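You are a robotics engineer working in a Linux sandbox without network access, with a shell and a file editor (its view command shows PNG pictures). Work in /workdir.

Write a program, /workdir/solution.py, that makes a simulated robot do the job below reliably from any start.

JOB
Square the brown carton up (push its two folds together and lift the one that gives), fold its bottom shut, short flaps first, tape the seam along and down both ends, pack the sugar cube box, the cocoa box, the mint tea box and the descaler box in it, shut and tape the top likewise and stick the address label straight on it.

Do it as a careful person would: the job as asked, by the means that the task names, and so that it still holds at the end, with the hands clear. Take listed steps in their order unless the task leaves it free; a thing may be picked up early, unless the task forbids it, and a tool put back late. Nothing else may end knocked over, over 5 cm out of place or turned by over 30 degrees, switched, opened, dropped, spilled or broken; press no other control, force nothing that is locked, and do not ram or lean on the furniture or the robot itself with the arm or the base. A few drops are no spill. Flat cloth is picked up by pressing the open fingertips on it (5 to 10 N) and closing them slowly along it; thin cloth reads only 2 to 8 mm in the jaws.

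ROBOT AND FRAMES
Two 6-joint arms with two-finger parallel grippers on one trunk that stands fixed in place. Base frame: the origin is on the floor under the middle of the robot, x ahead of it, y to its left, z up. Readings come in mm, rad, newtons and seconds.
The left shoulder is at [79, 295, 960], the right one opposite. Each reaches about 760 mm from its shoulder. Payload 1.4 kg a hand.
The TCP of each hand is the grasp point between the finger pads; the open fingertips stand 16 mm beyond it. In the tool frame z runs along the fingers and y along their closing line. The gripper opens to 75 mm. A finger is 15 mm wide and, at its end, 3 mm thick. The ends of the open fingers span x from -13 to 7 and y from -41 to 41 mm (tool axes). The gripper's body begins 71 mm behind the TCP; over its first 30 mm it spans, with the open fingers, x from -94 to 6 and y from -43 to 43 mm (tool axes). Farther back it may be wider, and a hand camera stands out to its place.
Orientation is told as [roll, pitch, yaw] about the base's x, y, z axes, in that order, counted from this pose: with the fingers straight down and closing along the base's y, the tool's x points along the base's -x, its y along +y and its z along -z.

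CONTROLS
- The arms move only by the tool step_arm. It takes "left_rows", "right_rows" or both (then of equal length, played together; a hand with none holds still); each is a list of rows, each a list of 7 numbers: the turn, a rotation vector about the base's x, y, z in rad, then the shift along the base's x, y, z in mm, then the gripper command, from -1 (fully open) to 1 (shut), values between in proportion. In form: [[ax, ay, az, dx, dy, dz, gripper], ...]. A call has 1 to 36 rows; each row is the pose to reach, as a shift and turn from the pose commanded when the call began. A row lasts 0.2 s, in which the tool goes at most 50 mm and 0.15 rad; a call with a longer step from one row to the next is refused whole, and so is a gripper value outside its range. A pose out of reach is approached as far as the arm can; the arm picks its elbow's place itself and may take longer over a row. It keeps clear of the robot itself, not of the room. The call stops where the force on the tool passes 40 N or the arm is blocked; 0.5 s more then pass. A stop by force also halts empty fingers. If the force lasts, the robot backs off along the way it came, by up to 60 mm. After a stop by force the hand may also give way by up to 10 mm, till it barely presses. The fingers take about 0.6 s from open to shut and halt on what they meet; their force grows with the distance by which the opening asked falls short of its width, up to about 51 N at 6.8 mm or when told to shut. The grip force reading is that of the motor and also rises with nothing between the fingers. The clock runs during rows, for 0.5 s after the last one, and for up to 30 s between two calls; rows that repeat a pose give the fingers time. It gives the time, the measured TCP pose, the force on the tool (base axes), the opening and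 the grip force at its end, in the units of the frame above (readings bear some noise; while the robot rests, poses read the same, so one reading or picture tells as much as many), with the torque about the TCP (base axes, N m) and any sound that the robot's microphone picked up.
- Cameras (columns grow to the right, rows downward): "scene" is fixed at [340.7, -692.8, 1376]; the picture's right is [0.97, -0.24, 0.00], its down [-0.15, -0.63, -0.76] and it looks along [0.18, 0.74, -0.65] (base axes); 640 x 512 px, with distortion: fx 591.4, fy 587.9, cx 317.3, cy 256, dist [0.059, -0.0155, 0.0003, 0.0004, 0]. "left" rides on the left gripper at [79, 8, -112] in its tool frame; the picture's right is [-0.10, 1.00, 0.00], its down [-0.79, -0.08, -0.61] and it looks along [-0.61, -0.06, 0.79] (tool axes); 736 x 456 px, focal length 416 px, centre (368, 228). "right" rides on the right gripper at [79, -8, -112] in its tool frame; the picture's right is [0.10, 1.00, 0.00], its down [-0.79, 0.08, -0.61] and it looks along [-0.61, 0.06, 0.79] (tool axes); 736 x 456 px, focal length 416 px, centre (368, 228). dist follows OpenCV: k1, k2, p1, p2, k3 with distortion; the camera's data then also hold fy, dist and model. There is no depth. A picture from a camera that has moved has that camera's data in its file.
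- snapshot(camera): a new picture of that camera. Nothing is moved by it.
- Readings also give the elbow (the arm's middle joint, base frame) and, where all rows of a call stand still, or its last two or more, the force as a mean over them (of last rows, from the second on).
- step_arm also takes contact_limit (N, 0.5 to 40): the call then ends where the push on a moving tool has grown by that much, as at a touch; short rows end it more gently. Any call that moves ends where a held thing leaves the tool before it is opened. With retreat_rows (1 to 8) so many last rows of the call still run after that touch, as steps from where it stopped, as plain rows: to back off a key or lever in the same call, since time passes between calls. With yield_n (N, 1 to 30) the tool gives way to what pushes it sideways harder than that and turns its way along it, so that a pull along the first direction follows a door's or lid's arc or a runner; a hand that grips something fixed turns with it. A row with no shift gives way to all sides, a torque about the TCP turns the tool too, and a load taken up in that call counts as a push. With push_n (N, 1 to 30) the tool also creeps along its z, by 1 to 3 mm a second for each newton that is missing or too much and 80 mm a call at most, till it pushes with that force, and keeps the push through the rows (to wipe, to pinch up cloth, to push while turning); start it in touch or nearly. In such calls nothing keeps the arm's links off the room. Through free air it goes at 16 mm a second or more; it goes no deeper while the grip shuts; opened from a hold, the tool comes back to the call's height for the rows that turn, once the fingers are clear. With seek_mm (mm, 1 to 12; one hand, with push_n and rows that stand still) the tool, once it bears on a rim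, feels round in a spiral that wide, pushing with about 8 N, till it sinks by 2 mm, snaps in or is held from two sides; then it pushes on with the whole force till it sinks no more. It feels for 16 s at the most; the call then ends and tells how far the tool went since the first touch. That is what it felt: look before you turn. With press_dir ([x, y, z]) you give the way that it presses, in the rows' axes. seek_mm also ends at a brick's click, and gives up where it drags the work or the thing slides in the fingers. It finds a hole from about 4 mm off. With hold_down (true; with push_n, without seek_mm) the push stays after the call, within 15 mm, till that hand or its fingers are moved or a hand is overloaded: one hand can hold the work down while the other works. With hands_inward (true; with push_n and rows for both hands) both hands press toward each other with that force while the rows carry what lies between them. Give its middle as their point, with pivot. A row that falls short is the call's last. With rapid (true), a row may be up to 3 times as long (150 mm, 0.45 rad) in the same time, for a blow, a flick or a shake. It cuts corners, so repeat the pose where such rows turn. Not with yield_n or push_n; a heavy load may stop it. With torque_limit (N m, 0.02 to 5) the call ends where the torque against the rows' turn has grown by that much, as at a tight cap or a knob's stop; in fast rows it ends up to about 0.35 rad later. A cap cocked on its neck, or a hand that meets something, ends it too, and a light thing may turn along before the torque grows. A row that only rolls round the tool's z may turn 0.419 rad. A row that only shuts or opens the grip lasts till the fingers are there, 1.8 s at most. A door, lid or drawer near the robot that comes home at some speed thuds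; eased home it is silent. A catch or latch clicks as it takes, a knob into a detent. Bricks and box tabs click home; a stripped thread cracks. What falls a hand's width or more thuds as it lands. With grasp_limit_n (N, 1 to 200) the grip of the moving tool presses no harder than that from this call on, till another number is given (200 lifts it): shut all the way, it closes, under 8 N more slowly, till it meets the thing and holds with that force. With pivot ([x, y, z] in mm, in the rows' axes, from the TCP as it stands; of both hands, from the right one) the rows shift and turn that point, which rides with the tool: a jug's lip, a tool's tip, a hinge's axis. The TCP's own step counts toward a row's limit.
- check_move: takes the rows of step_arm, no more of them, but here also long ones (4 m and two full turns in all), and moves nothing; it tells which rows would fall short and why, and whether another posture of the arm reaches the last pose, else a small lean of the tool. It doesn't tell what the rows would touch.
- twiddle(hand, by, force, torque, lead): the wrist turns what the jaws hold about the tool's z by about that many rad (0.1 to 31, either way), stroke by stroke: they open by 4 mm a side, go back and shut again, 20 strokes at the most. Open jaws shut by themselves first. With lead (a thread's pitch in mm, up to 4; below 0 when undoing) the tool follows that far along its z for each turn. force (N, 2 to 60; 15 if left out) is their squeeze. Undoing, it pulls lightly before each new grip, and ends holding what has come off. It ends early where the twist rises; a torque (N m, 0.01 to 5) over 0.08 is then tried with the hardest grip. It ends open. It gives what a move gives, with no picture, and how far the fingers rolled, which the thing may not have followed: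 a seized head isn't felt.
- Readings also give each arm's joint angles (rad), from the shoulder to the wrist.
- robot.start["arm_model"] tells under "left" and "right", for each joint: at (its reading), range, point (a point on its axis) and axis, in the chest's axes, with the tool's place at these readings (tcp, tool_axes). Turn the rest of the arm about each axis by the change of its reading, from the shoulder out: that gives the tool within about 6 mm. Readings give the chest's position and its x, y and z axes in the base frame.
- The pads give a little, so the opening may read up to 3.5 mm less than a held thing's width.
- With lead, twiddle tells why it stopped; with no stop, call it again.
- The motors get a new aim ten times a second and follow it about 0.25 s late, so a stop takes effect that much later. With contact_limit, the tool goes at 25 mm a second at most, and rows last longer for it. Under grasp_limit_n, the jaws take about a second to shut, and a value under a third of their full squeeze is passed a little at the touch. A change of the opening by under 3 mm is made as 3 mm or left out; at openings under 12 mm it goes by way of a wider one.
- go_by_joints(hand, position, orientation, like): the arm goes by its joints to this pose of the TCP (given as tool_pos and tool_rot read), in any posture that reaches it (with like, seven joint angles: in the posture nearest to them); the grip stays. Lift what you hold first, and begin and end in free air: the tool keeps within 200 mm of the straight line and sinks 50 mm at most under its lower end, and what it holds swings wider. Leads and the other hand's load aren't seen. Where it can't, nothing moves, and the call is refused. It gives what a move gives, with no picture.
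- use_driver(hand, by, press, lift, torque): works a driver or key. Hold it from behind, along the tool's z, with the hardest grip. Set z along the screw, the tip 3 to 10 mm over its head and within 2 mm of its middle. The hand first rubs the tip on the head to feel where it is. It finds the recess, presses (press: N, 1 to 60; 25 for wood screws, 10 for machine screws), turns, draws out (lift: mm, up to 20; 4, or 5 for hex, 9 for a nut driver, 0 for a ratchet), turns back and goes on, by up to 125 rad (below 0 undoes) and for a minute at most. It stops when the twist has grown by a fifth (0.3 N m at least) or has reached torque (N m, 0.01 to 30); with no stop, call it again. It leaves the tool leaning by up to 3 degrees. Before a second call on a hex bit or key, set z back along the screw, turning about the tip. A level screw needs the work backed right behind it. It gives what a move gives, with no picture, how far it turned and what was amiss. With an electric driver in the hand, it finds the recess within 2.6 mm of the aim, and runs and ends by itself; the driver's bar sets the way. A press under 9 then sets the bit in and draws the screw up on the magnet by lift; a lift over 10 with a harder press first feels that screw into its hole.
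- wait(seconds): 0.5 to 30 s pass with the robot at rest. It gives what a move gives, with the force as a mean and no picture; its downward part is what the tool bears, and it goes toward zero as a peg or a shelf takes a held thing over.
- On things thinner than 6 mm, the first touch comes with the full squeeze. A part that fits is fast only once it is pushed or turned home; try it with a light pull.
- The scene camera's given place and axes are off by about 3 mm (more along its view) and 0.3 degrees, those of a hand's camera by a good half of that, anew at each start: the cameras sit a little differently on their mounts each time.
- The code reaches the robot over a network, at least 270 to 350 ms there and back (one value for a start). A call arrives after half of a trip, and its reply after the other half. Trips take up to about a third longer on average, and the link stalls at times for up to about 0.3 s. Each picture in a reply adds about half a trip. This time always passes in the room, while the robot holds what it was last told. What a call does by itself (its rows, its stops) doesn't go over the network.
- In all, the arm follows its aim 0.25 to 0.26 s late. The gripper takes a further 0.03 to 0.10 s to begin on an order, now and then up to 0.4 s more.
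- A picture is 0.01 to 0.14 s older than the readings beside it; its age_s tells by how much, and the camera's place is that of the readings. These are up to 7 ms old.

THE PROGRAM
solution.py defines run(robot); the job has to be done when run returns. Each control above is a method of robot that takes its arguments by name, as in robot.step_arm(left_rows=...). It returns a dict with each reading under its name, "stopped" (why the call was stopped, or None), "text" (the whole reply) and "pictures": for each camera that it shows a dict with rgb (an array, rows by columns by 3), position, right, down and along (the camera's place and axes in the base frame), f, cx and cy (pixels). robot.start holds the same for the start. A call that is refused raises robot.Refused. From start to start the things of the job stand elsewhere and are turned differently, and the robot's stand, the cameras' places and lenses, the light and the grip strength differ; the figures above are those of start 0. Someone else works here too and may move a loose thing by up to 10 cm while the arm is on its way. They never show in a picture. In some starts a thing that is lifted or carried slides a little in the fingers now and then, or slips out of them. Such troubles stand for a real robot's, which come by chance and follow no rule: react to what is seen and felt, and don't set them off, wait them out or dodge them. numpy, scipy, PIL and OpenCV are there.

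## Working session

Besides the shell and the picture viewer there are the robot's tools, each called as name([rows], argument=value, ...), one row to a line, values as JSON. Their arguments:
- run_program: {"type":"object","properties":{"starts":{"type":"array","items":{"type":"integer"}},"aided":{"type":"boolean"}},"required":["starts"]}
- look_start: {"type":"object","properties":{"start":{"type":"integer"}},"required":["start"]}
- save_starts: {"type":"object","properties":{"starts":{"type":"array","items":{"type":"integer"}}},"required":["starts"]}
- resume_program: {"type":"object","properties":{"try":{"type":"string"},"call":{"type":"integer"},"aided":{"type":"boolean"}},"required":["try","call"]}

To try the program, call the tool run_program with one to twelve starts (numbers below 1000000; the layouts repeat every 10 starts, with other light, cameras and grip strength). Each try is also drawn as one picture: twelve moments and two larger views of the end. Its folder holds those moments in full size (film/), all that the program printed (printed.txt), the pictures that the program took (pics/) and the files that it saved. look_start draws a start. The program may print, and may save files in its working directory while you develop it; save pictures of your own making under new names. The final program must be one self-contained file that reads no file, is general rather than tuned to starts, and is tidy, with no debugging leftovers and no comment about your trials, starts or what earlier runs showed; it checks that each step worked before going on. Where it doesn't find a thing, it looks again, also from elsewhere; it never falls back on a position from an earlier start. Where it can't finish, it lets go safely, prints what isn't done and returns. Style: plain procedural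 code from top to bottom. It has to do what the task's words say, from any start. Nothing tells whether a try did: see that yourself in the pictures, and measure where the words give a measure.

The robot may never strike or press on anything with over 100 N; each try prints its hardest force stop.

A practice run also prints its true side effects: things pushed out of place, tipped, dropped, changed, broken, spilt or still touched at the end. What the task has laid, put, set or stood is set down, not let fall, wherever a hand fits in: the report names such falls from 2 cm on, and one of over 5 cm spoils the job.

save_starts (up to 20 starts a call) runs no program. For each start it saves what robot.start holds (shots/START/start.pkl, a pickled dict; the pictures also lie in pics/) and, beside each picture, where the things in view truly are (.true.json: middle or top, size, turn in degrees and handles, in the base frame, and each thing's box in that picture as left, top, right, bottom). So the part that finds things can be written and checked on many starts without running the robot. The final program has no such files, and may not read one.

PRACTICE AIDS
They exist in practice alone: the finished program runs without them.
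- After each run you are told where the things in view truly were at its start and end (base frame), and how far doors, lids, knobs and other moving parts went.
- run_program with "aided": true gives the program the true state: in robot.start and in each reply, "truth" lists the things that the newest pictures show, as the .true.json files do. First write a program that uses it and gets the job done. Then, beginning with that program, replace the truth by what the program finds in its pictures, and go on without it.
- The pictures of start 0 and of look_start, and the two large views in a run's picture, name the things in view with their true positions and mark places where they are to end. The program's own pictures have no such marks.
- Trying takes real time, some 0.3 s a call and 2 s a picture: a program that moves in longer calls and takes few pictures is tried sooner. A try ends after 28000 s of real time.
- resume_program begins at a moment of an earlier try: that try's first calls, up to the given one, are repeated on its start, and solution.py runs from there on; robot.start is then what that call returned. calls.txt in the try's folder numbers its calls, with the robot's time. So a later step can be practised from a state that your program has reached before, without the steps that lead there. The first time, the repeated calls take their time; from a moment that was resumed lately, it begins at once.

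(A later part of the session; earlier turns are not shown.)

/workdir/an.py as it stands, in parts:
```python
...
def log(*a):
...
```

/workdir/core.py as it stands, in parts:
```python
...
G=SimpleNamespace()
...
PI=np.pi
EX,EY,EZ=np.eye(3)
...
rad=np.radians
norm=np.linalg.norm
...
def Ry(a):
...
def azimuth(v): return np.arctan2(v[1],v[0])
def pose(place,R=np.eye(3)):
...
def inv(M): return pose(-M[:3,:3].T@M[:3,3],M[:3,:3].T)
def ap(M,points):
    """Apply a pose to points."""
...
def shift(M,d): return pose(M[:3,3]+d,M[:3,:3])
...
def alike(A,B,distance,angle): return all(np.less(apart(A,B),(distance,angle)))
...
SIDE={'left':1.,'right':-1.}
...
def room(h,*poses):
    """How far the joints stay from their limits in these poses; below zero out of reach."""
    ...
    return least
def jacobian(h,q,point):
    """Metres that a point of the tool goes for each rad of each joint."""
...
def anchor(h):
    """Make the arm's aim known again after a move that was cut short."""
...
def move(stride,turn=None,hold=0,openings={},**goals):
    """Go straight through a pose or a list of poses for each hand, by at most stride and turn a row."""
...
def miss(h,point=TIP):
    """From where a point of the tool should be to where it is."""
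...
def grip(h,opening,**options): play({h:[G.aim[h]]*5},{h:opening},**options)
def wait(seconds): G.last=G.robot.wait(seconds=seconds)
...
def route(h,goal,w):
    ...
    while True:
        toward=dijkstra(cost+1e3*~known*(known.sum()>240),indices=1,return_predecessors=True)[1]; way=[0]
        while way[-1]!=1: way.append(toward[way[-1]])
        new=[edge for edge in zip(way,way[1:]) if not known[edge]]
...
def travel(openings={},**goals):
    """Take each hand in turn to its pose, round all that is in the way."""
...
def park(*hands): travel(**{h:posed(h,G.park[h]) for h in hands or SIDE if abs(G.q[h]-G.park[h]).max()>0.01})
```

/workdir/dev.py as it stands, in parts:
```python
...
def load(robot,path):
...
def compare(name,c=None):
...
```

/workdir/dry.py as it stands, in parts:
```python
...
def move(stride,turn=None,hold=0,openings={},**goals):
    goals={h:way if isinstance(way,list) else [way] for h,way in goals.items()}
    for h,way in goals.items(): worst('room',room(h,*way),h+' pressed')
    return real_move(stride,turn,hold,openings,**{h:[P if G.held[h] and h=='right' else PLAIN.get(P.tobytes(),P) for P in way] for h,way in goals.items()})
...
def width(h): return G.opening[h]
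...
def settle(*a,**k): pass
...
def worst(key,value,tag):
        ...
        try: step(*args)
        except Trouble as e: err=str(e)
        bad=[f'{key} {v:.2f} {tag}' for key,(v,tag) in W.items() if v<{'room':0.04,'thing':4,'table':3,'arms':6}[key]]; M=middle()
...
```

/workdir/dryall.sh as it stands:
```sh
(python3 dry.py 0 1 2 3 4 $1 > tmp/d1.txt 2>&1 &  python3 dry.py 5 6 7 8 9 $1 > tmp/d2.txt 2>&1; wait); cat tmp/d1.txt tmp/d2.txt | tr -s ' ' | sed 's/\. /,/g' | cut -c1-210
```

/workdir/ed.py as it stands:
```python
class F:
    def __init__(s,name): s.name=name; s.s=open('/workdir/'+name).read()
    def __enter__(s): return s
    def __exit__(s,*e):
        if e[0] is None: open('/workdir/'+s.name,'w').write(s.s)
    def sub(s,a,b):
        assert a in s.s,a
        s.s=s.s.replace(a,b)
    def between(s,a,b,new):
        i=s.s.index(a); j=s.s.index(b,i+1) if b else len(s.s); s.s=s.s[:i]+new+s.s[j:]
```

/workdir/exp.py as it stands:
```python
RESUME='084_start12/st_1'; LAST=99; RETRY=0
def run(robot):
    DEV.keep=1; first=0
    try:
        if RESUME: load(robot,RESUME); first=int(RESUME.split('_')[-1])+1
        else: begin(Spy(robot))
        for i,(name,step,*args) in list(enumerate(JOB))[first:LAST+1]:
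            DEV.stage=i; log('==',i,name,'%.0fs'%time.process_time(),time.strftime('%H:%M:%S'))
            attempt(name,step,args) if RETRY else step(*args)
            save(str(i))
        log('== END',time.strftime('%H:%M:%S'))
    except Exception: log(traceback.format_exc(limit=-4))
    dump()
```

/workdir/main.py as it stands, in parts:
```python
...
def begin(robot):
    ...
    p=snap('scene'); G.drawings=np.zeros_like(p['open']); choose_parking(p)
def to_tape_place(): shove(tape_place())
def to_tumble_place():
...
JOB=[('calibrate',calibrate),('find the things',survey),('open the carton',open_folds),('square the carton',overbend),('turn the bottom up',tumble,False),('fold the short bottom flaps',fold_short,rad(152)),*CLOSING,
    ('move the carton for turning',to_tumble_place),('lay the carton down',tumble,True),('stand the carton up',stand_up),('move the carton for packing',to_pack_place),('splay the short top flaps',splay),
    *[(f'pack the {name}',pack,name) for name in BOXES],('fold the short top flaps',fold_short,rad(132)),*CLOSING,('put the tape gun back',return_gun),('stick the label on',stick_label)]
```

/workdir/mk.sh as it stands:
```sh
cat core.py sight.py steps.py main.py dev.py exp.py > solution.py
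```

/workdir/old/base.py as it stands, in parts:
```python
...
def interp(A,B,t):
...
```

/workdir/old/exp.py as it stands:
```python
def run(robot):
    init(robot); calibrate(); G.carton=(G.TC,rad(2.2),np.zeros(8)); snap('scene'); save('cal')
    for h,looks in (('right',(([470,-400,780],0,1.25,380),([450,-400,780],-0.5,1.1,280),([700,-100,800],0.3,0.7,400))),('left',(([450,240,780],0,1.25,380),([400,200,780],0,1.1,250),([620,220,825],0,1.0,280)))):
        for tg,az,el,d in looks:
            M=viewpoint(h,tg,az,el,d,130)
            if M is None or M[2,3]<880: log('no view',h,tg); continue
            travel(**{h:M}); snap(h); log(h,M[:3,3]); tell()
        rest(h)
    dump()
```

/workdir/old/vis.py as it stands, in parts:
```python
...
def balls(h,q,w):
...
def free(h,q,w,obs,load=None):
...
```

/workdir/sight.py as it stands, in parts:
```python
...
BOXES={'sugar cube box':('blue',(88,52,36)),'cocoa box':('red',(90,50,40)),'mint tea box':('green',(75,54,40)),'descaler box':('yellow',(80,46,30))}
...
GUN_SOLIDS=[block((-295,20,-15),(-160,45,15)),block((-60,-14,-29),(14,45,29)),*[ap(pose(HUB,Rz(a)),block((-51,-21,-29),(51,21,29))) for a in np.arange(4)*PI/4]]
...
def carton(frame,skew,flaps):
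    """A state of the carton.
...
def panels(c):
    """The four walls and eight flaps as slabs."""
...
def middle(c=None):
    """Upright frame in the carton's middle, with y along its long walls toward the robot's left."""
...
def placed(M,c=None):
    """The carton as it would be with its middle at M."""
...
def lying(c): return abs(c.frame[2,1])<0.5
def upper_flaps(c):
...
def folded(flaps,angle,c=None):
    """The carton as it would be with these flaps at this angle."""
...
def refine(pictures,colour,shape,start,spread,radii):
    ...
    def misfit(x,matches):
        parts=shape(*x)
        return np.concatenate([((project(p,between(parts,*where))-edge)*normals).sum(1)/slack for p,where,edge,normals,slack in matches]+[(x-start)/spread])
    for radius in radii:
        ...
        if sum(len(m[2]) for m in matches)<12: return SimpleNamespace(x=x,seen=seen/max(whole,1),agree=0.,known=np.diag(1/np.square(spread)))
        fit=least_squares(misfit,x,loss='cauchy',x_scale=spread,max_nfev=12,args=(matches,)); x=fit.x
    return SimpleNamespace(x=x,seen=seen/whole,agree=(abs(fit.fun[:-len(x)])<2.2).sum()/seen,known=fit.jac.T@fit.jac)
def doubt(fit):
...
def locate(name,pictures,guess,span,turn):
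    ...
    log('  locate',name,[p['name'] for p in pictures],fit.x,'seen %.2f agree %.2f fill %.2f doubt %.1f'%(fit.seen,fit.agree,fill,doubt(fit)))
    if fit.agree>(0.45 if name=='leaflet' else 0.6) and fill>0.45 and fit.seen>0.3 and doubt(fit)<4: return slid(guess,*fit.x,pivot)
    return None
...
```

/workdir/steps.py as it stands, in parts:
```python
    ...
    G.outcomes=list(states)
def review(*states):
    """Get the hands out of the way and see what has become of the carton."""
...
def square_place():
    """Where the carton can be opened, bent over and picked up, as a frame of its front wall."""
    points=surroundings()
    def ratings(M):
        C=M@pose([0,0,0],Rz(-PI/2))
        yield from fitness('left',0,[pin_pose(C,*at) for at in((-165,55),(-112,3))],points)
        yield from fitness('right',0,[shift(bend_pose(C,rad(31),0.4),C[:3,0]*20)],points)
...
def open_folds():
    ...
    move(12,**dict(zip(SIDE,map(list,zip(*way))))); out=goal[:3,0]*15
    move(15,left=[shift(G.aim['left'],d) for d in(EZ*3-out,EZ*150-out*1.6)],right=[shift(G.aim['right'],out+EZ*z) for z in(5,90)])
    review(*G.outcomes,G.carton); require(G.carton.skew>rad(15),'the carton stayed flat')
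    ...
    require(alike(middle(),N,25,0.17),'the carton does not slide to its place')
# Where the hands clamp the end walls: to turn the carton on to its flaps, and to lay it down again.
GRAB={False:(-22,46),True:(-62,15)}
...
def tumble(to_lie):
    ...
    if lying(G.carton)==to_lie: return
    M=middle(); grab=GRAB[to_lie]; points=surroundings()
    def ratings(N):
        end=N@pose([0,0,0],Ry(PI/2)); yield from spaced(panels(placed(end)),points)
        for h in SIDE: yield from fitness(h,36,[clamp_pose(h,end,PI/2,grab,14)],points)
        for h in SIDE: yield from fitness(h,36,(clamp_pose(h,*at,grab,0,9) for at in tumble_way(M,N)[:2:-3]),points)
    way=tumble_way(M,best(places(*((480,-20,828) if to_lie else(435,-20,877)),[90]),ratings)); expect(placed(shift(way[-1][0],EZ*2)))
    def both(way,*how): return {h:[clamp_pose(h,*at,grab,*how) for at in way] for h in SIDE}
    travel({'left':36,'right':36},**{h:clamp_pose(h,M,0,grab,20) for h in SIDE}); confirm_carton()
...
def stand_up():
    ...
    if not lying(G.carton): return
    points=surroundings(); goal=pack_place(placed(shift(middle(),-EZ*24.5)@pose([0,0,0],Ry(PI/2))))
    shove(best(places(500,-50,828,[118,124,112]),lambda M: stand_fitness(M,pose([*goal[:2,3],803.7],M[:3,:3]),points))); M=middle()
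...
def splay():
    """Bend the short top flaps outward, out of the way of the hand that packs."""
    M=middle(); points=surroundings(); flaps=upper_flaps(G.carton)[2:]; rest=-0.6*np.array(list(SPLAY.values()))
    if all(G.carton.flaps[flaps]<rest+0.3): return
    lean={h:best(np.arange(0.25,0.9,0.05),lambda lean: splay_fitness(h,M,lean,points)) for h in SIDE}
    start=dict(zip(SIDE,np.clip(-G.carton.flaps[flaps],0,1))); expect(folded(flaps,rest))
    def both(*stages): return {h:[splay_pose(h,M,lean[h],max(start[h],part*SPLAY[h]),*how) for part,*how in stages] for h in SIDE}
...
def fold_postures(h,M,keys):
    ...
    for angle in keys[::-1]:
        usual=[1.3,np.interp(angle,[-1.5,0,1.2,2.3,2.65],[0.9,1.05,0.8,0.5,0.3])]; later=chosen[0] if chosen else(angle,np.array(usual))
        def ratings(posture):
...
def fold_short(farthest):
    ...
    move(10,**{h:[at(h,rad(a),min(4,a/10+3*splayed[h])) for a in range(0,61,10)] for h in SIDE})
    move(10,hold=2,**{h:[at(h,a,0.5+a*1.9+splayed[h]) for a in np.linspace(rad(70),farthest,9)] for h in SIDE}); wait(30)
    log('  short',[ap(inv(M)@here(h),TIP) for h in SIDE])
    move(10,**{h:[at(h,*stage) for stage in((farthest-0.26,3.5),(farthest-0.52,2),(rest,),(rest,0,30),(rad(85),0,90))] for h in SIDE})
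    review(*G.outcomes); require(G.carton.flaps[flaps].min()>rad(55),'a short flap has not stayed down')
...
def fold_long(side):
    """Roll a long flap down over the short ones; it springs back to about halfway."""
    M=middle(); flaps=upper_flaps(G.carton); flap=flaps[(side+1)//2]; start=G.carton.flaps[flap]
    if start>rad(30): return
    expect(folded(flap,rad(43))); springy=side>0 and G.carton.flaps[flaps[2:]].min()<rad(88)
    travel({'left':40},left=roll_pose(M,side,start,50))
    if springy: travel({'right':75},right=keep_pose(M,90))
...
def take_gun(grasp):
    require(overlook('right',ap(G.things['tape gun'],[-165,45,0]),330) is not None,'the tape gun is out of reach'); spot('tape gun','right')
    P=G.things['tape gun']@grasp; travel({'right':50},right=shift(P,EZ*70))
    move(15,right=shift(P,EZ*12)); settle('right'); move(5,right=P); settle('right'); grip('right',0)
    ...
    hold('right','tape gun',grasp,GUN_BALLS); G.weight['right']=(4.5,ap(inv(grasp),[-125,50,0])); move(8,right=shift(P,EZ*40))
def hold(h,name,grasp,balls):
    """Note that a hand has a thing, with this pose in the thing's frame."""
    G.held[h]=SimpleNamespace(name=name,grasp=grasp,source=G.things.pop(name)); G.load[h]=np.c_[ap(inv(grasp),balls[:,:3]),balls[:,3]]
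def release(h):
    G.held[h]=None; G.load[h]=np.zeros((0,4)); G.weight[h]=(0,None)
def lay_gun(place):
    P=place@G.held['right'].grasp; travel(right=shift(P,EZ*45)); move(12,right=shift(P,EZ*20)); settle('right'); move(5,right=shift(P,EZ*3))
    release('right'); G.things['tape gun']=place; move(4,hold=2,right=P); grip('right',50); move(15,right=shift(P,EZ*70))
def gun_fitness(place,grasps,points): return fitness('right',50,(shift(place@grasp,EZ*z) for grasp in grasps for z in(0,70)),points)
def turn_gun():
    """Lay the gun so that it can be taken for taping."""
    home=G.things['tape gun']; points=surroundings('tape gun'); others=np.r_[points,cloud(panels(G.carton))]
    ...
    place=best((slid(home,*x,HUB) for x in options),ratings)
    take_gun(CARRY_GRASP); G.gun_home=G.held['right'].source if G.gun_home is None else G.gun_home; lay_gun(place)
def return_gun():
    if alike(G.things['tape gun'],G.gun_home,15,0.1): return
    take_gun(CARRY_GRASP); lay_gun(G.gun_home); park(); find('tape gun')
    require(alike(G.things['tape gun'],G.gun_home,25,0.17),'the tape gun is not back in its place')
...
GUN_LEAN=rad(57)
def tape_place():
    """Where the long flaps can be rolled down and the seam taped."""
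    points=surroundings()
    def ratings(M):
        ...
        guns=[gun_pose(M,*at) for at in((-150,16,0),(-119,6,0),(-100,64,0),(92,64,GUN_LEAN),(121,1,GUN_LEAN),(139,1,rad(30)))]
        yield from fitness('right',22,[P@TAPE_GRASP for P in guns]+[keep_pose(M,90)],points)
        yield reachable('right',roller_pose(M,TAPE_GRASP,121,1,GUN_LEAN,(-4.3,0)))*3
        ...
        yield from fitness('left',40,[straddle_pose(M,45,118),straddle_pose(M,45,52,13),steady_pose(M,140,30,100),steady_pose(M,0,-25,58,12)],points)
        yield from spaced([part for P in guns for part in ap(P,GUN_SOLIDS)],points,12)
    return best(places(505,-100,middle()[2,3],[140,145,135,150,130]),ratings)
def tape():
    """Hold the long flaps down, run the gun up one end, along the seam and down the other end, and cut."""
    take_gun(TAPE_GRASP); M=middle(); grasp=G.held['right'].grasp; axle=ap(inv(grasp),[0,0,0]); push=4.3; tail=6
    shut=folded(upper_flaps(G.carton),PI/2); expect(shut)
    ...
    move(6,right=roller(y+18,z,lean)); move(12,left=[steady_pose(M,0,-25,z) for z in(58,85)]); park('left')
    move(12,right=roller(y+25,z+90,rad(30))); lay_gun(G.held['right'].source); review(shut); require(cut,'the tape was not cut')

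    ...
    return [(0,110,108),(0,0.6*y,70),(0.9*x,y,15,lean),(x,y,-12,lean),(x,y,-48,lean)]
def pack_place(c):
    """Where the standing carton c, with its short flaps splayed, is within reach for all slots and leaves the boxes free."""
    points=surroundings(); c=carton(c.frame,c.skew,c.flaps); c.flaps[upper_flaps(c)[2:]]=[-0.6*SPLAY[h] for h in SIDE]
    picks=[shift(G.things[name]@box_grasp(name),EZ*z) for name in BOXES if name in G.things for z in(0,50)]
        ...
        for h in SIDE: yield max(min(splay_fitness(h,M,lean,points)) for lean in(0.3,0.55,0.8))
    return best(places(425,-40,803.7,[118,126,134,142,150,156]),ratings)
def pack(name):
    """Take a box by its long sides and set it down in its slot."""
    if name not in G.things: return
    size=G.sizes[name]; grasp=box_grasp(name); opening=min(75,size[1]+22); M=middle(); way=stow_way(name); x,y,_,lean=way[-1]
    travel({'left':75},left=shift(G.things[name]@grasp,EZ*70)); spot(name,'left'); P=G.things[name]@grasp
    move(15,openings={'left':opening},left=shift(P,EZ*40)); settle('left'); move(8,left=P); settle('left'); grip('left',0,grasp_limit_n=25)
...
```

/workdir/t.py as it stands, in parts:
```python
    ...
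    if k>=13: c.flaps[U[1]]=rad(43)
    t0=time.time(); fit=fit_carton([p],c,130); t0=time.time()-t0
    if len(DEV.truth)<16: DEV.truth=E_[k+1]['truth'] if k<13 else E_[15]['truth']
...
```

View /workdir/tmp/m.png

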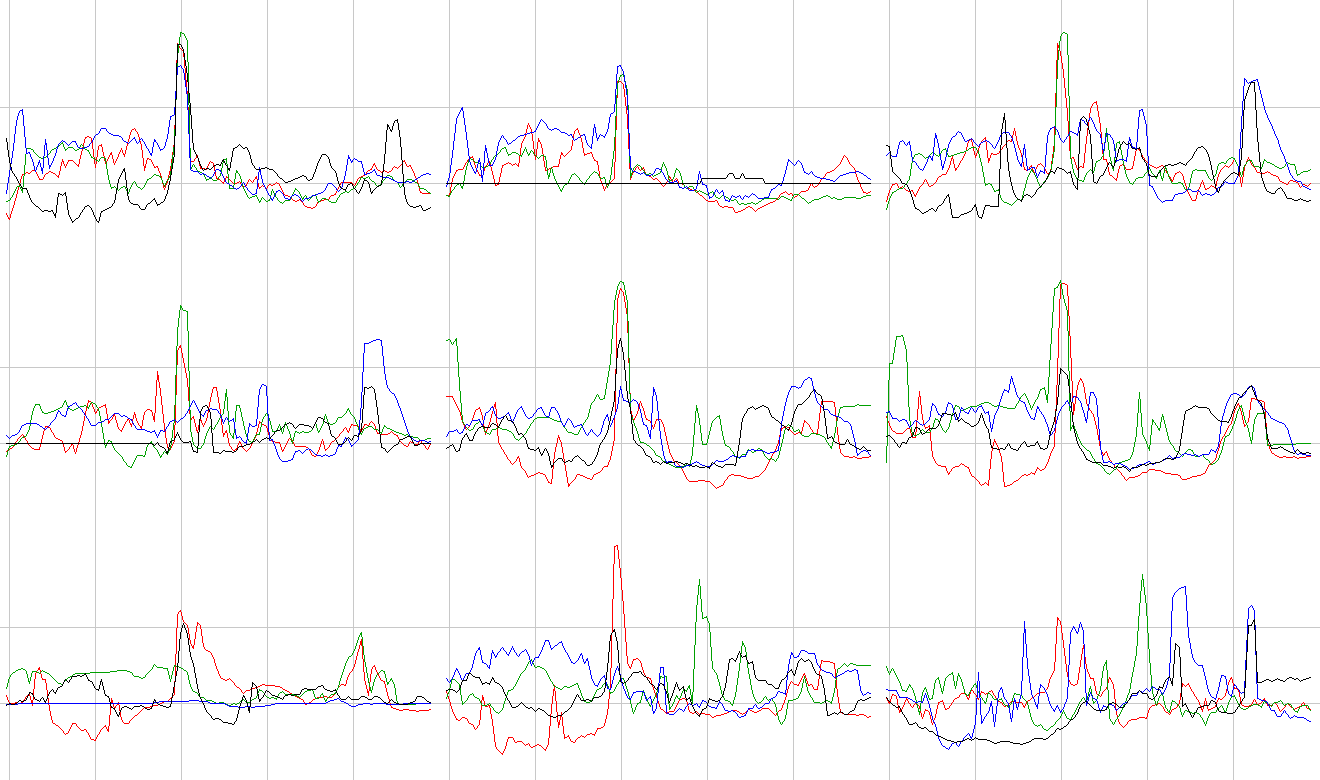

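```bash
cd /workdir; python3 - <<'E'
from ed import F
with F('sight.py') as f:
    f.between("def flap_support(","def fit_carton(",'''def rims(slabs):
    """Points along the three free edges of each of these flaps."""
    corners=(slabs[:,[0,2,6,4]]+slabs[:,[1,3,7,5]])/2; t=np.linspace(0.1,0.9,16)[:,None]
    return corners[:,:3,None]*(1-t)+corners[:,1:,None]*t
def flap_support(p,c,flap,turns):
    """For each of these angles of a flap, the length of its rim that a picture bears out less the length that it belies."""
    points=rims(np.array([panels(folded(flap,turn,c))[4+flap] for turn in turns])); pixels=project(p,points); others=np.delete(panels(c),4+flap,0)
    run=pixels[:,:,-1:]-pixels[:,:,:1]; length=norm(run,axis=3); normals=run[...,::-1]*[1,-1]/length[...,None]
    at=pixels[...,None,:]+normals[...,None,:]*np.array([-2,0,2.])[:,None]; card=lookup(coloured(p,'card'),at).any(-1); at=at.reshape(-1,3,2).astype('f4')
    profile=cv2.remap(np.log(balanced(p,0.8).sum(2)+0.6),at[...,0],at[...,1],cv2.INTER_LINEAR); a,b,d=profile.T.reshape(3,*card.shape)
    edge=np.minimum(np.maximum(abs(a-d),1.5*(np.minimum(a,d)-b))/0.2,1)*card
    near=cv2.polylines(np.zeros(p['open'].shape,'u1'),project(p,rims(others[4:])[:,:,[0,-1]]).reshape(-1,2,2).clip(-5e3,5e3).astype('i4'),False,1,7)
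    shown=lookup(p['open']&(near==0),pixels)&~hidden(p,points,others)
    return (shown*(edge-0.3)*length).mean(2).sum(1)*depth(p,c.frame[:3,3])/p['f']
''')
    f.between("    x=np.r_[refine(pictures,'card',shape,x,spread,(14,7))","    fit=refine(pictures,'card',shape,x,spread+",'''    x=np.r_[refine(pictures,'card',shape,x,spread,(14,7)).x,np.zeros(len(loose))]
    for k,flap in enumerate(loose):
        bends=np.arange(-0.12,0.13,0.03) if c.flaps[flap]==G.carton.flaps[flap] else np.arange(-1.6,2.3,0.03)-c.flaps[flap]
        support=sum(flap_support(p,state(*x),flap,c.flaps[flap]+bends) for p in pictures)
        x[4+k]=bends[np.argmax(support-np.minimum(100*abs(bends),20+20*abs(bends)))]
        DEV.sup[k]=support
''')
E
sed -i 's/^    t0=time.time(); fit/    G.carton=folded(U,9,c); t0=time.time(); fit/' t.py; python3 t.py | tr -s ' ' | grep SEE
```

```text
 SEE carton [431. -24. 877.] 91 sk 89 [-2 -1 1 1 0 0 0 0] err [-2. -0.1 0.6] 0.1 true sk 89 [ 0 -1 0 0 1 0 0 0] tilt 0
 SEE carton [430. -27. 877.] 91 sk 89 [ 0 5 0 -2 0 0 0 0] err [-3.2 -3.7 0.6] 0.1 true sk 89 [0 5 0 0 1 0 0 0] tilt 0
 SEE carton [429. -29. 877.] 92 sk 89 [ -1 100 1 95 0 0 0 0] err [-1.8 0.1 0.5] 0.1 true sk 89 [ 0 100 0 100 0 0 0 0] tilt 0
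 SEE carton [428. -29. 877.] 91 sk 89 [ 0 100 0 95 0 0 0 0] err [-2.7 0.2 0.5] -0.2 true sk 89 [ 0 100 0 100 0 0 0 0] tilt 0
 SEE carton [484. -91. 877.] 140 sk 87 [ -1 164 1 96 0 0 0 0] err [-1.6 0.6 0.7] 0.2 true sk 87 [ 0 100 0 100 0 0 0 0] tilt 0
 SEE carton [506. -70. 877.] 141 sk 87 [ 0 162 1 96 0 0 0 0] err [-2.2 0.5 0.7] 0.2 true sk 87 [ 1 100 0 100 1 0 0 0] tilt 0
 SEE carton [507. -71. 877.] 141 sk 86 [-1 94 94 94 0 0 0 0] err [-1.1 -0.4 0.7] 0.3 true sk 87 [ 1 100 0 100 1 0 0 0] tilt 0
 SEE carton [498. -72. 877.] 135 sk 88 [-2 94 42 95 0 0 0 0] err [-1.7 0.3 0.6] 0.1 true sk 88 [ -1 100 43 100 0 0 0 0] tilt 0
 SEE carton [497. -75. 877.] 135 sk 89 [ 0 62 42 74 0 0 0 0] err [-2.1 -2.6 0.6] -0.3 true sk 88 [ -1 100 43 100 0 0 0 0] tilt 0
```

View /workdir/tmp/m.png

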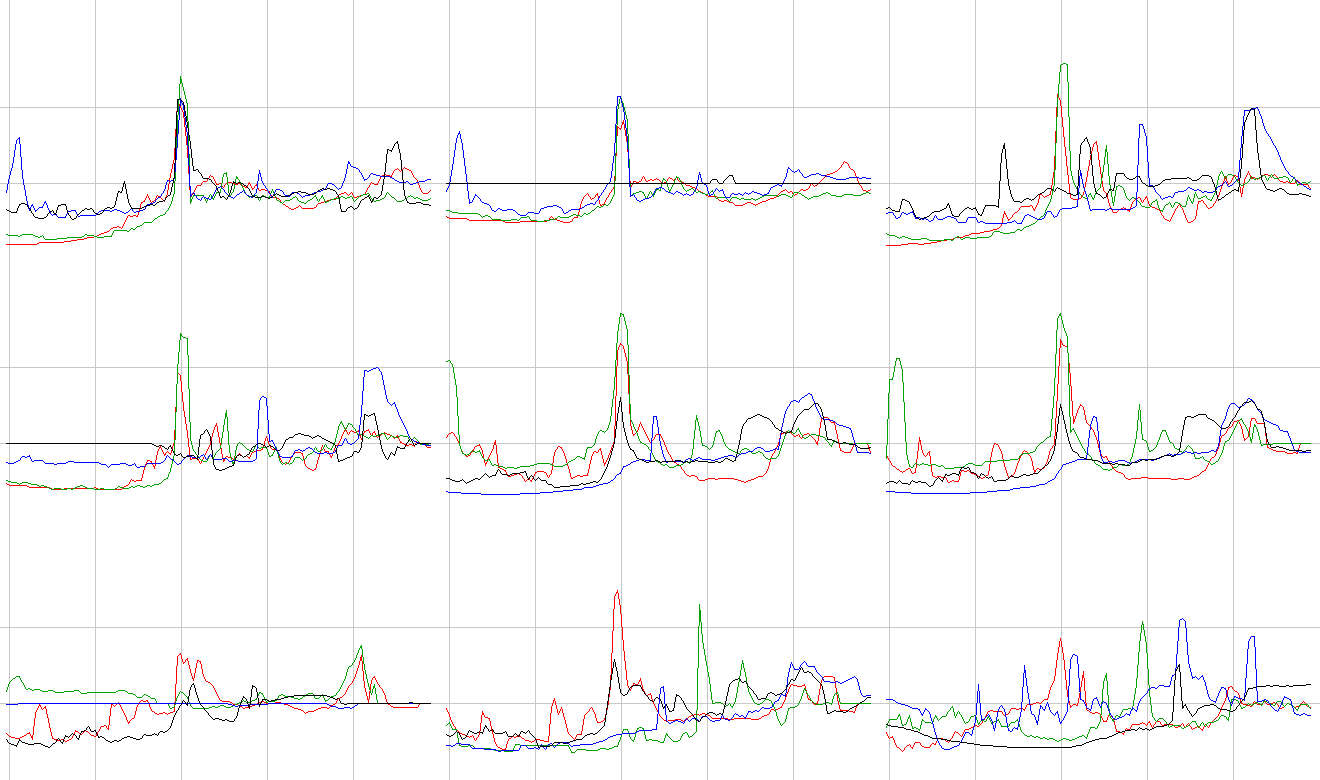

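```bash
cd /workdir; python3 - <<'E'
from ed import F
with F('sight.py') as f:
    f.sub('''        parts=shape(*x)
        return np.concatenate([((project(p,between(parts,*where))-edge)*normals).sum(1)/slack for p,where,edge,normals,slack in matches]+[(x-start)/spread])''',
'''        parts=shape(*x); off=np.concatenate([((project(p,between(parts,*where))-edge)*normals).sum(1)/slack for p,where,edge,normals,slack in matches])
        return np.r_[np.sign(off)*np.sqrt(np.log1p(off**2)),(x-start)/spread]''')
    f.sub("fit=least_squares(misfit,x,loss='cauchy',x_scale=spread,max_nfev=12,args=(matches,))","fit=least_squares(misfit,x,x_scale=spread,max_nfev=12,args=(matches,))")
    f.sub("(abs(fit.fun[:-len(x)])<2.2)","(abs(fit.fun[:-len(x)])<1.33)")
    f.sub("fit.agree>(0.45 if name=='leaflet' else 0.6)","fit.agree>(0.6 if name in BOXES else 0.45)")
E
python3 t.py | tr -s ' ' 
```

```text
 carton ['scene'] [-0.1 9.7] [-0.6 -4.2 0.2 0.1 0.7 -5.3] seen 1.00 agree 0.90 doubt 0.3 cover 58049
 SEE carton [431. -24. 877.] 91 sk 89 [-2 0 1 1 0 0 0 0] err [-2. -0.1 0.6] 0.1 true sk 89 [0 0 0 0 1 0 0 0] tilt 0
 carton ['scene'] [-1.3 6.6] [-0.7 -4.2 1.8 -0.7 -1.7 -0.2] seen 0.34 agree 0.81 doubt 2.1 cover 26484
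 SEE carton [430. -27. 877.] 91 sk 89 [ 0 5 0 -2 0 0 0 0] err [-3.2 -3.2 0.6] 0.0 true sk 89 [0 5 0 0 1 0 0 0] tilt 0
 carton ['scene'] [-0.7 10.4] [-0.2 -4.4 0.1 -0.1 1.4 6.4] seen 1.00 agree 0.93 doubt 0.3 cover 51571
 SEE carton [429. -29. 877.] 92 sk 89 [ -1 100 1 95 0 0 0 0] err [-1.8 0.1 0.5] 0.1 true sk 89 [ 0 100 0 100 0 0 0 0] tilt 0
 carton ['scene'] [-1.5 10.3] [-0.5 -4.3 0.6 -0.7 1.5 6. ] seen 0.58 agree 0.69 doubt 0.6 cover 20190
 SEE carton [428. -29. 877.] 91 sk 89 [ 0 100 0 95 0 0 0 0] err [-2.7 0.2 0.5] -0.2 true sk 89 [ 0 100 0 100 0 0 0 0] tilt 0
 carton ['scene'] [ 1.7 13.5] [ 6. -6.1 -1.4 4.4 0.9 2.7] seen 1.00 agree 0.87 doubt 0.3 cover 59702
 SEE carton [484. -91. 877.] 140 sk 87 [-1 97 1 95 0 0 0 0] err [-1.6 0.5 0.7] 0.2 true sk 87 [ 0 100 0 100 0 0 0 0] tilt 0
 carton ['scene'] [ 1.1 12.5] [ 5.9 -5.9 -0.8 3.7 2.7 2.7] seen 1.00 agree 0.91 doubt 0.3 cover 60405
 SEE carton [506. -70. 877.] 141 sk 87 [ 0 97 1 97 0 0 0 0] err [-2.1 0.4 0.7] 0.2 true sk 87 [ 1 100 0 100 1 0 0 0] tilt 0
 carton ['scene'] [ 1.1 12.6] [ 6. -6.9 -1. 96.7 -0. 0.2] seen 0.67 agree 0.79 doubt 0.4 cover 32755
 SEE carton [507. -71. 877.] 141 sk 86 [-1 94 94 94 0 0 0 0] err [-1.1 -0.5 0.7] 0.2 true sk 87 [ 1 100 0 100 1 0 0 0] tilt 0
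 carton ['scene'] [-6.2 9.9] [ 0.3 -5.1 -2.9 -1.1 1. -0. ] seen 1.00 agree 0.90 doubt 0.3 cover 49634
 SEE carton [498. -72. 877.] 135 sk 88 [-2 94 42 95 0 0 0 0] err [-1.7 0.3 0.6] 0.1 true sk 88 [ -1 100 43 100 0 0 0 0] tilt 0
 carton ['left'] [-6.2 6.6] [ -0.1 -4.7 -0.7 -1.2 -29.9 -32.4] seen 0.71 agree 0.83 doubt 0.5 cover 40344
 SEE carton [497. -75. 877.] 135 sk 89 [ 0 62 42 64 0 0 0 0] err [-2.1 -2.6 0.6] -0.3 true sk 88 [ -1 100 43 100 0 0 0 0] tilt 0
0.6656749248504639
```

```bash
cd /workdir; python3 - <<'E'
from ed import F
with F('dry.py') as f:
    f.sub("    for h,way in goals.items(): worst('room',room(h,*way),h+' pressed')","""    line=sys._getframe(1).f_lineno
    for h,way in goals.items(): worst('room',room(h,*way),h+f' pressed line {line} #{np.argmin([room(h,M) for M in way])}')""")
    f.sub("except Trouble as e: err=str(e)","except Trouble as e: err=str(e)+str([fr.lineno for fr in traceback.extract_tb(e.__traceback__) if 'steps' in fr.filename])")
E
(UPTO='open the carton' python3 dry.py 5 -v | tail -14 > tmp/d1.txt &  UPTO='fold the short top flaps' python3 dry.py 3 -v | tail -16 > tmp/d2.txt; wait); cat tmp/d1.txt tmp/d2.txt | cut -c1-250; grep -n 'def fold_short' -A14 steps.py | cut -c1-60
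```

```text
  best of rated 1.00 @1 open_folds.<locals>.leans.<locals>.ratings
  best of rated -0.69 @4 open_folds.<locals>.leans.<locals>.ratings
  best of rated 1.00 @5 open_folds.<locals>.leans.<locals>.ratings
  best of rated 0.28 @4 open_folds.<locals>.leans.<locals>.ratings
  best of rated 0.95 @4 open_folds.<locals>.<lambda>
  best of rated 1.00 @5 open_folds.<locals>.leans.<locals>.ratings
  best of rated 0.95 @4 open_folds.<locals>.leans.<locals>.ratings
  best of rated 1.00 @1 open_folds.<locals>.leans.<locals>.ratings
  route right 1 3 lack 0
  folds [-105.     0.     2.5] [255.   -0.   12.5] 360.13886210738207
  folds [-105.     0.     2.5] [255.   -0.   12.5] 360.13886210738207
  folds [-105.     0.     2.5] [254.2   0.   32.5] 360.45060687977764
  folds [-105.     0.     2.5] [251.5  -0.   54.5] 360.2447595510586
  open the carton: -> [ 529. -191.] 106 2s ['room -1.00 left pressed line 89 #1', 'thing 2.56 right tape gun tcp[ 596. -373.  768.] at[ 579. -433.  808.] tool[  8. -42. -61.]']  a pose is out of reach of the left arm[89]
  stowed 0.0
  best of rated 1.00 @7 fold_postures.<locals>.ratings
  best of rated 1.00 @7 fold_postures.<locals>.ratings
  best of rated 1.00 @7 fold_postures.<locals>.ratings
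  best of rated 1.00 @7 fold_postures.<locals>.ratings
  best of rated 1.00 @7 fold_postures.<locals>.ratings
  postures left [array([1.3, 1. ]), array([1.3, 1.1]), array([1.3, 0.9]), array([1.3, 0.8]), array([1.3, 0.5])]
  best of rated 1.00 @1 fold_postures.<locals>.ratings
  best of rated 0.98 @3 fold_postures.<locals>.ratings
  best of rated 1.00 @1 fold_postures.<locals>.ratings
  best of rated 1.00 @1 fold_postures.<locals>.ratings
  best of rated 1.00 @1 fold_postures.<locals>.ratings
  postures right [array([0.3, 1.1]), array([0.5, 0.9]), array([0.6, 0.8]), array([1. , 0.5]), array([1.2, 0.3])]
  route left 2 17 lack 2
  short [array([-0. , 54.5, 15.2]), array([ -0. , -54.8,  14.9])]
  fold the short top flaps: -> [425. -40.] 156 2s ['room -1.00 right pressed line 231 #4', 'arms -9.25 L[-3. 64. 28.] R[ -3. -63.  29.]']  out of reach right[231]
219:def fold_short(farthest):
220-    """Press both short flaps in past level and hold the
221-    M=middle(); flaps=upper_flaps(G.carton)[2:]; splayed
222-    keys={h:[-splayed[h]-0.33,0,0.7,1.4,farthest] for h 
223-    def at(h,angle,*how):
224-        heading,tilt=(np.interp(angle,keys[h],values) fo
225-        return short_flap_pose(h,M,facing(-SIDE[h]*headi
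226-    travel({'left':0,'right':0},**{h:at(h,keys[h][0],0,0
227-    move(10,**{h:[at(h,keys[h][0]*(1-t),2*t*splayed[h],0
228-    move(10,**{h:[at(h,rad(a),min(4,a/10+3*splayed[h])) 
229-    move(10,hold=2,**{h:[at(h,a,0.5+a*1.9+splayed[h]) fo
230-    log('  short',[ap(inv(M)@here(h),TIP) for h in SIDE]
231-    move(10,**{h:[at(h,*stage) for stage in((farthest-0.
232-    review(*G.outcomes); require(G.carton.flaps[flaps].m
233-def roll_pose(M,side,angle,back=0.,force=0.):
```

```bash
cd /workdir; python3 - <<'E'
from ed import F
with F('core.py') as f:
    f.sub("def jacobian(h,q,point):",'''def toward(h,M,d):
    """M shifted by d, or by as much of that as the arm can reach."""
    return next((shift(M,d*t) for t in np.linspace(1,0.1,10) if room(h,shift(M,d*t))>0.03),M)
def jacobian(h,q,point):''')
    f.sub("toward=dijkstra(","onward=dijkstra("); f.sub("way.append(toward[way[-1]])","way.append(onward[way[-1]])")
with F('steps.py') as f:
    f.sub("move(15,left=[shift(G.aim['left'],d) for d in(EZ*3-out,EZ*150-out*1.6)],right=[shift(G.aim['right'],out+EZ*z) for z in(5,90)])",
          "move(15,left=[toward('left',G.aim['left'],d) for d in(EZ*3-out,EZ*100-out*1.6)],right=[toward('right',G.aim['right'],out+EZ*z) for z in(5,90)])")
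    f.sub("[0.9,1.05,0.8,0.5,0.3]","[0.9,1.05,0.8,0.75,0.3]")
    f.sub("""    move(10,hold=2,**{h:[at(h,a,0.5+a*1.9+splayed[h]) for a in np.linspace(rad(70),farthest,9)] for h in SIDE}); wait(30)""",
          """    move(10,hold=2,**{h:[at(h,a,0.5+a*2+splayed[h],0,np.interp(a,[1.2,2,2.3,2.6],[60,55,55,60])) for a in np.linspace(rad(70),farthest,9)] for h in SIDE}); wait(30)""")
    f.sub("""for stage in((farthest-0.26,3.5),(farthest-0.52,2),(rest,),(rest,0,30),(rad(85),0,90))] for h in SIDE})""",
          """for stage in((farthest-0.26,3.5,0,55),(farthest-0.52,2,0,55),(rest,0,0,55),(rest,0,15,50))] for h in SIDE})
    move(12,**{h:toward(h,G.aim[h],EZ*70+M[:3,1]*SIDE[h]*20) for h in SIDE})""")
    f.sub("""    points=surroundings()
    def ratings(M):
        yield from spaced(panels(placed(M)),points)
        guns=""","""    points=surroundings(); others=surroundings('tape gun')
    def ratings(M):
        yield from spaced(panels(placed(M)),points)
        guns=""")
    f.sub("[P@TAPE_GRASP for P in guns]+[keep_pose(M,90)],points)","[P@TAPE_GRASP for P in guns]+[keep_pose(M,90)],others)")
    f.sub("for part in ap(P,GUN_SOLIDS)],points,12)","for part in ap(P,GUN_SOLIDS)],others,12)")
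with F('exp.py') as f: f.sub("RESUME='084_start12/st_1'","RESUME='085_start12/st_5'")
E
sh mk.sh; grep SAVED runs/085_start12/dbg.txt; (sh dryall.sh > tmp/dall.txt 2>&1 &)
```

```text
SAVED 2 call 88
SAVED 3 call 105
SAVED 4 call 122
SAVED 5 call 135
SAVED 6 call 159
```

```bash
cd /workdir; python3 - <<'E'
from ed import F
with F('steps.py') as f:
    f.between("def hold(h,name,grasp,balls):","def gun_fitness(","")
    f.sub("def review(*states):",'''def hold(h,name,grasp,balls):
    """Note that a hand has a thing, with this pose in the thing's frame."""
    G.held[h]=SimpleNamespace(name=name,grasp=grasp,source=G.things.pop(name)); G.load[h]=np.c_[ap(inv(grasp),balls[:,:3]),balls[:,3]]
def release(h):
    G.held[h]=None; G.load[h]=np.zeros((0,4)); G.weight[h]=(0,None)
def lay(h,place):
    """Set down on the table what a hand holds."""
    name=G.held[h].name; P=place@G.held[h].grasp
    travel(**{h:shift(P,EZ*45)}); move(12,**{h:shift(P,EZ*20)}); settle(h); move(5,**{h:shift(P,EZ*3)})
    release(h); G.things[name]=place; move(4,hold=2,**{h:P}); grip(h,min(75,width(h)+28),grasp_limit_n=200); move(15,**{h:toward(h,P,EZ*70)})
def review(*states):''')
    f.sub("lay_gun(place)","lay('right',place)"); f.sub("lay_gun(G.gun_home)","lay('right',G.gun_home)"); f.sub("lay_gun(G.held['right'].source)","lay('right',G.held['right'].source)")
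    f.sub("take_gun(CARRY_GRASP); G.gun_home=G.held['right'].source if G.gun_home is None else G.gun_home; lay","take_gun(CARRY_GRASP); lay")
    f.sub("    P=G.things['tape gun']@grasp; travel({'right':50}","    if G.gun_home is None: G.gun_home=G.things['tape gun']\n    P=G.things['tape gun']@grasp; travel({'right':50}")
    f.sub("# Where the hands clamp the end walls",'''def station(options,ratings):
    """Slide the carton to the best of these places, unless it will do where it is."""
    if min(ratings(middle()))<0.7: shove(best(options,ratings))
# Where the hands clamp the end walls''')
    f.sub('''    M=middle(); grab=GRAB[to_lie]; points=surroundings()
''','''    grab=GRAB[to_lie]; points=surroundings()
    def holdable(M):
        yield from spaced(panels(placed(M)),points,6)
        for h in SIDE: yield from fitness(h,36,[clamp_pose(h,M,0,grab,20),clamp_pose(h,M,0,grab,0,9)],points)
        yield 1-max(0,abs(azimuth(M[:3,0]))-0.4)*3
    station(places(500,-30,middle()[2,3],[90]),holdable); M=middle()
''')
    f.sub('''def tape_place():
    """Where the long flaps can be rolled down and the seam taped."""''','''def place_for_taping():
    """Bring the carton to where the long flaps can be rolled down and the seam taped."""''')
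    f.sub("    return best(places(505,-100,middle()[2,3],[140,145,135,150,130]),ratings)","    station(places(505,-100,middle()[2,3],[140,145,135,150,130]),ratings)")
    f.sub("    take_gun(TAPE_GRASP); M=middle()","    place_for_taping(); take_gun(TAPE_GRASP); M=middle()")
    f.sub("    M=middle(); flaps=upper_flaps(G.carton); flap=flaps[(side+1)//2]; start=G.carton.flaps[flap]\n    if start>rad(30): return\n",
          "    flaps=upper_flaps(G.carton); flap=flaps[(side+1)//2]\n    if G.carton.flaps[flap]>rad(30): return\n    place_for_taping(); M=middle(); start=G.carton.flaps[flap]\n")
    f.sub('''def pack_place(c):
    """Where the standing carton c, with its short flaps splayed, is within reach for all slots and leaves the boxes free."""
    points=surroundings(); c=carton(c.frame,c.skew,c.flaps); c.flaps[upper_flaps(c)[2:]]=[-0.6*SPLAY[h] for h in SIDE]''','''def pack_places(c):
    """Places for the standing carton c, rated by whether all slots are within reach and its splayed flaps leave the boxes free."""
    points=surroundings(); c=folded(upper_flaps(c)[2:],[-0.6*SPLAY[h] for h in SIDE],c)''')
    f.sub("    return best(places(425,-40,803.7,[118,126,134,142,150,156]),ratings)","    return places(425,-40,803.7,[118,126,134,142,150,156]),ratings")
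    f.sub("goal=pack_place(placed(shift(middle(),-EZ*24.5)@pose([0,0,0],Ry(PI/2))))","goal=best(*pack_places(placed(shift(middle(),-EZ*24.5)@pose([0,0,0],Ry(PI/2)))))")
    f.sub('''    M=middle(); points=surroundings(); flaps=upper_flaps(G.carton)[2:]; rest=-0.6*np.array(list(SPLAY.values()))
    if all(G.carton.flaps[flaps]<rest+0.3): return
''','''    flaps=upper_flaps(G.carton)[2:]; rest=-0.6*np.array(list(SPLAY.values()))
    if all(G.carton.flaps[flaps]<rest+0.3): return
    station(*pack_places(G.carton)); M=middle(); points=surroundings()
''')
    f.sub("    if name not in G.things: return\n    size=","    if name not in G.things: return\n    station(*pack_places(G.carton))\n    size=")
with F('main.py') as f:
    f.between("def to_tape_place()","JOB=[","""CLOSING=[('fold the far long flap',fold_long,1),('fold the near long flap',fold_long,-1),('turn the tape gun',turn_gun),('tape the seam',tape)]
""")
    f.sub("('move the carton for turning',to_tumble_place),",""); f.sub("('move the carton for packing',to_pack_place),","")
open('main.py','a').write('''def free_hands():
    """Stop pressing, let go of a flap, back off, and put back what the hands still hold."""
    for h in SIDE:
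        if h in G.adrift: anchor(h)
        held=G.held[h]
        if held and held.name!='label' and width(h)<12: G.things[held.name]=held.source; release(h)
    near=[h for h in SIDE if abs(G.q[h]-G.park[h]).max()>0.01]
    if near: move(10,**{h:toward(h,G.aim[h],miss(h)) for h in near})
    for h in near:
        if not G.held[h] and G.opening[h]==0 and width(h)>1: grip(h,width(h)+14,grasp_limit_n=200)
    if near: move(10,**{h:toward(h,G.aim[h],EZ*45 if G.held[h] else G.aim[h][:3,2]*-45) for h in near})
    for h in SIDE:
        if G.held[h] and G.held[h].name!='label': lay(h,G.held[h].source)
    park()
def recover():
    """After a step has gone wrong, look at everything anew and bring the carton back if it has been moved."""
    free_hands(); before=G.carton
    if not G.things: return
    see_carton(before,*G.outcomes); scene=snap('scene')
    for name in set(USUAL)&set(G.things):
        M=locate(name,[scene],G.things[name],*USUAL[name][1:])
        if M is not None: G.things[name]=M; compare(name)
    square=abs(G.carton.skew-PI/2)<0.2 and lying(G.carton)==lying(before) and abs(before.skew-PI/2)<0.2
    if square and not G.held['left'] and not alike(middle(),middle(before),30,0.2): shove(middle(before))
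def attempt(name,step,arguments):
    """Try a step a few times. Tells whether it worked."""
    for tries in range(4):
        try:
            if tries: recover()
            step(*arguments); return True
        except (Trouble,G.robot.Refused) as trouble: print(f'Could not {name}: {trouble}.'); log('TROUBLE',trouble,traceback.format_exc(limit=-3))
    return False
def run(robot):
    begin(robot)
    for done,(name,step,*arguments) in enumerate(JOB):
        if attempt(name,step,arguments): continue
        attempt('free the hands',free_hands,()); print('Not done:',', '.join(name for name,*_ in JOB[done:])); return
    print('The carton is packed, taped and labelled.')
''')
with F('exp.py') as f:
    f.sub("RESUME='085_start12/st_5'","RESUME='085_start12/st_3'")
    f.sub("            attempt(name,step,args) if RETRY else step(*args)\n","            if not RETRY: step(*args)\n            elif not attempt(name,step,args): break\n")
E
sleep 100; cat tmp/dall.txt
```

```text
(no output)
```

```bash
cd /workdir; sh mk.sh
```

```text
(no output)
```

resume_program(try="085_start12", call=105, aided=true)

```text
start 12: the program ran to its end; ended at 932 s after 232 calls; force stops 0; side effects: none; picture: runs/086_start12/film.png
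truly, at the start (base frame, mm): brown carton middle [455.0, 44.0, 752.0], turned -90.0 degrees; sugar cube box middle [360.0, 244.0, 768.0], turned 0.0 degrees; brown carton inside top [410.0, 44.0, 828.0], turned -90.0 degrees; cocoa box middle [360.0, 344.0, 770.0], turned 0.0 degrees; mint tea box middle [485.0, 244.0, 770.0], turned 0.0 degrees; descaler box middle [485.0, 344.0, 765.0], turned 0.0 degrees; address label middle [614.0, 269.0, 825.0], turned -90.0 degrees; brown carton front bottom flap middle [366.0, 44.0, 752.0], turned to 0.0 degrees (shut 90.0, open 0.0); brown carton left bottom flap middle [370.0, 74.0, 758.0], turned to 0.0 degrees (shut 90.0, open 0.0); brown carton back bottom flap middle [366.0, -106.0, 761.0], turned to 0.0 degrees (shut 90.0, open 0.0); brown carton right bottom flap middle [370.0, -136.0, 754.0], turned to -0.0 degrees (shut 90.0, open 0.0); brown carton left wall middle [455.0, 74.0, 758.0], turned to 2.0 degrees (shut 90.0, open 0.0); brown carton back wall middle [455.0, -106.0, 761.0], turned to 178.0 degrees (shut 90.0, open 0.0); brown carton right wall middle [455.0, -136.0, 754.0], turned to 2.0 degrees (shut 90.0, open 0.0); brown carton left top flap middle [540.0, 74.0, 758.0], turned to 0.0 degrees (shut 90.0, open 0.0); brown carton front top flap middle [544.0, 44.0, 752.0], turned to 0.0 degrees (shut 90.0, open 0.0)
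truly, at the end (base frame, mm): brown carton middle [380.0, -35.0, 876.0], turned -85.0 degrees; sugar cube box middle [360.0, 244.0, 768.0], turned 0.0 degrees; brown carton inside top [456.0, -29.0, 921.0], turned -85.0 degrees; cocoa box middle [360.0, 344.0, 770.0], turned 0.0 degrees; mint tea box middle [485.0, 244.0, 770.0], turned 0.0 degrees; descaler box middle [485.0, 344.0, 765.0], turned 0.0 degrees; address label middle [614.0, 269.0, 825.0], turned -90.0 degrees; teal t-shirt middle [438.0, 592.0, 799.0], its own corners (two of the hem, then the upper outer ends) [[445.0, 500.0, 758.0], [420.0, 603.0, 757.0], [562.0, 512.0, 767.0], [378.0, 525.0, 756.0]], the middle of its top edge [469.0, 701.0, 759.0], 12% lying open; kit crate middle [460.0, 601.0, 792.0], turned 0.0 degrees; red tape gun middle [497.0, -381.0, 779.0], turned 45.0 degrees
truly, parts that move: brown carton front bottom flap turns from 90 (shut) to 0 (open) degrees: 0 at the start, -0.9 to 90.6 on the way, 90.4 at the end; brown carton left bottom flap turns from 90 (shut) to 0 (open) degrees: 0 at the start, 0 to 165.2 on the way, 100 at the end; brown carton back bottom flap turns from 90 (shut) to 0 (open) degrees: 0 at the start, 0 to 90.5 on the way, 90.3 at the end; brown carton right bottom flap turns from 90 (shut) to 0 (open) degrees: -0 at the start, -0 to 98.2 on the way, 97.7 at the end; brown carton left wall turns from 90 (shut) to 0 (open) degrees: 2 at the start, 2 to 135 on the way, 87.4 at the end; brown carton back wall turns from 90 (shut) to 0 (open) degrees: 178 at the start, 45 to 178 on the way, 92.6 at the end; brown carton right wall turns from 90 (shut) to 0 (open) degrees: 2 at the start, 2 to 135 on the way, 87.4 at the end; brown carton left top flap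 turns from 90 (shut) to 0 (open) degrees: 0 at the start, 0 to 0 on the way, -0 at the end
```

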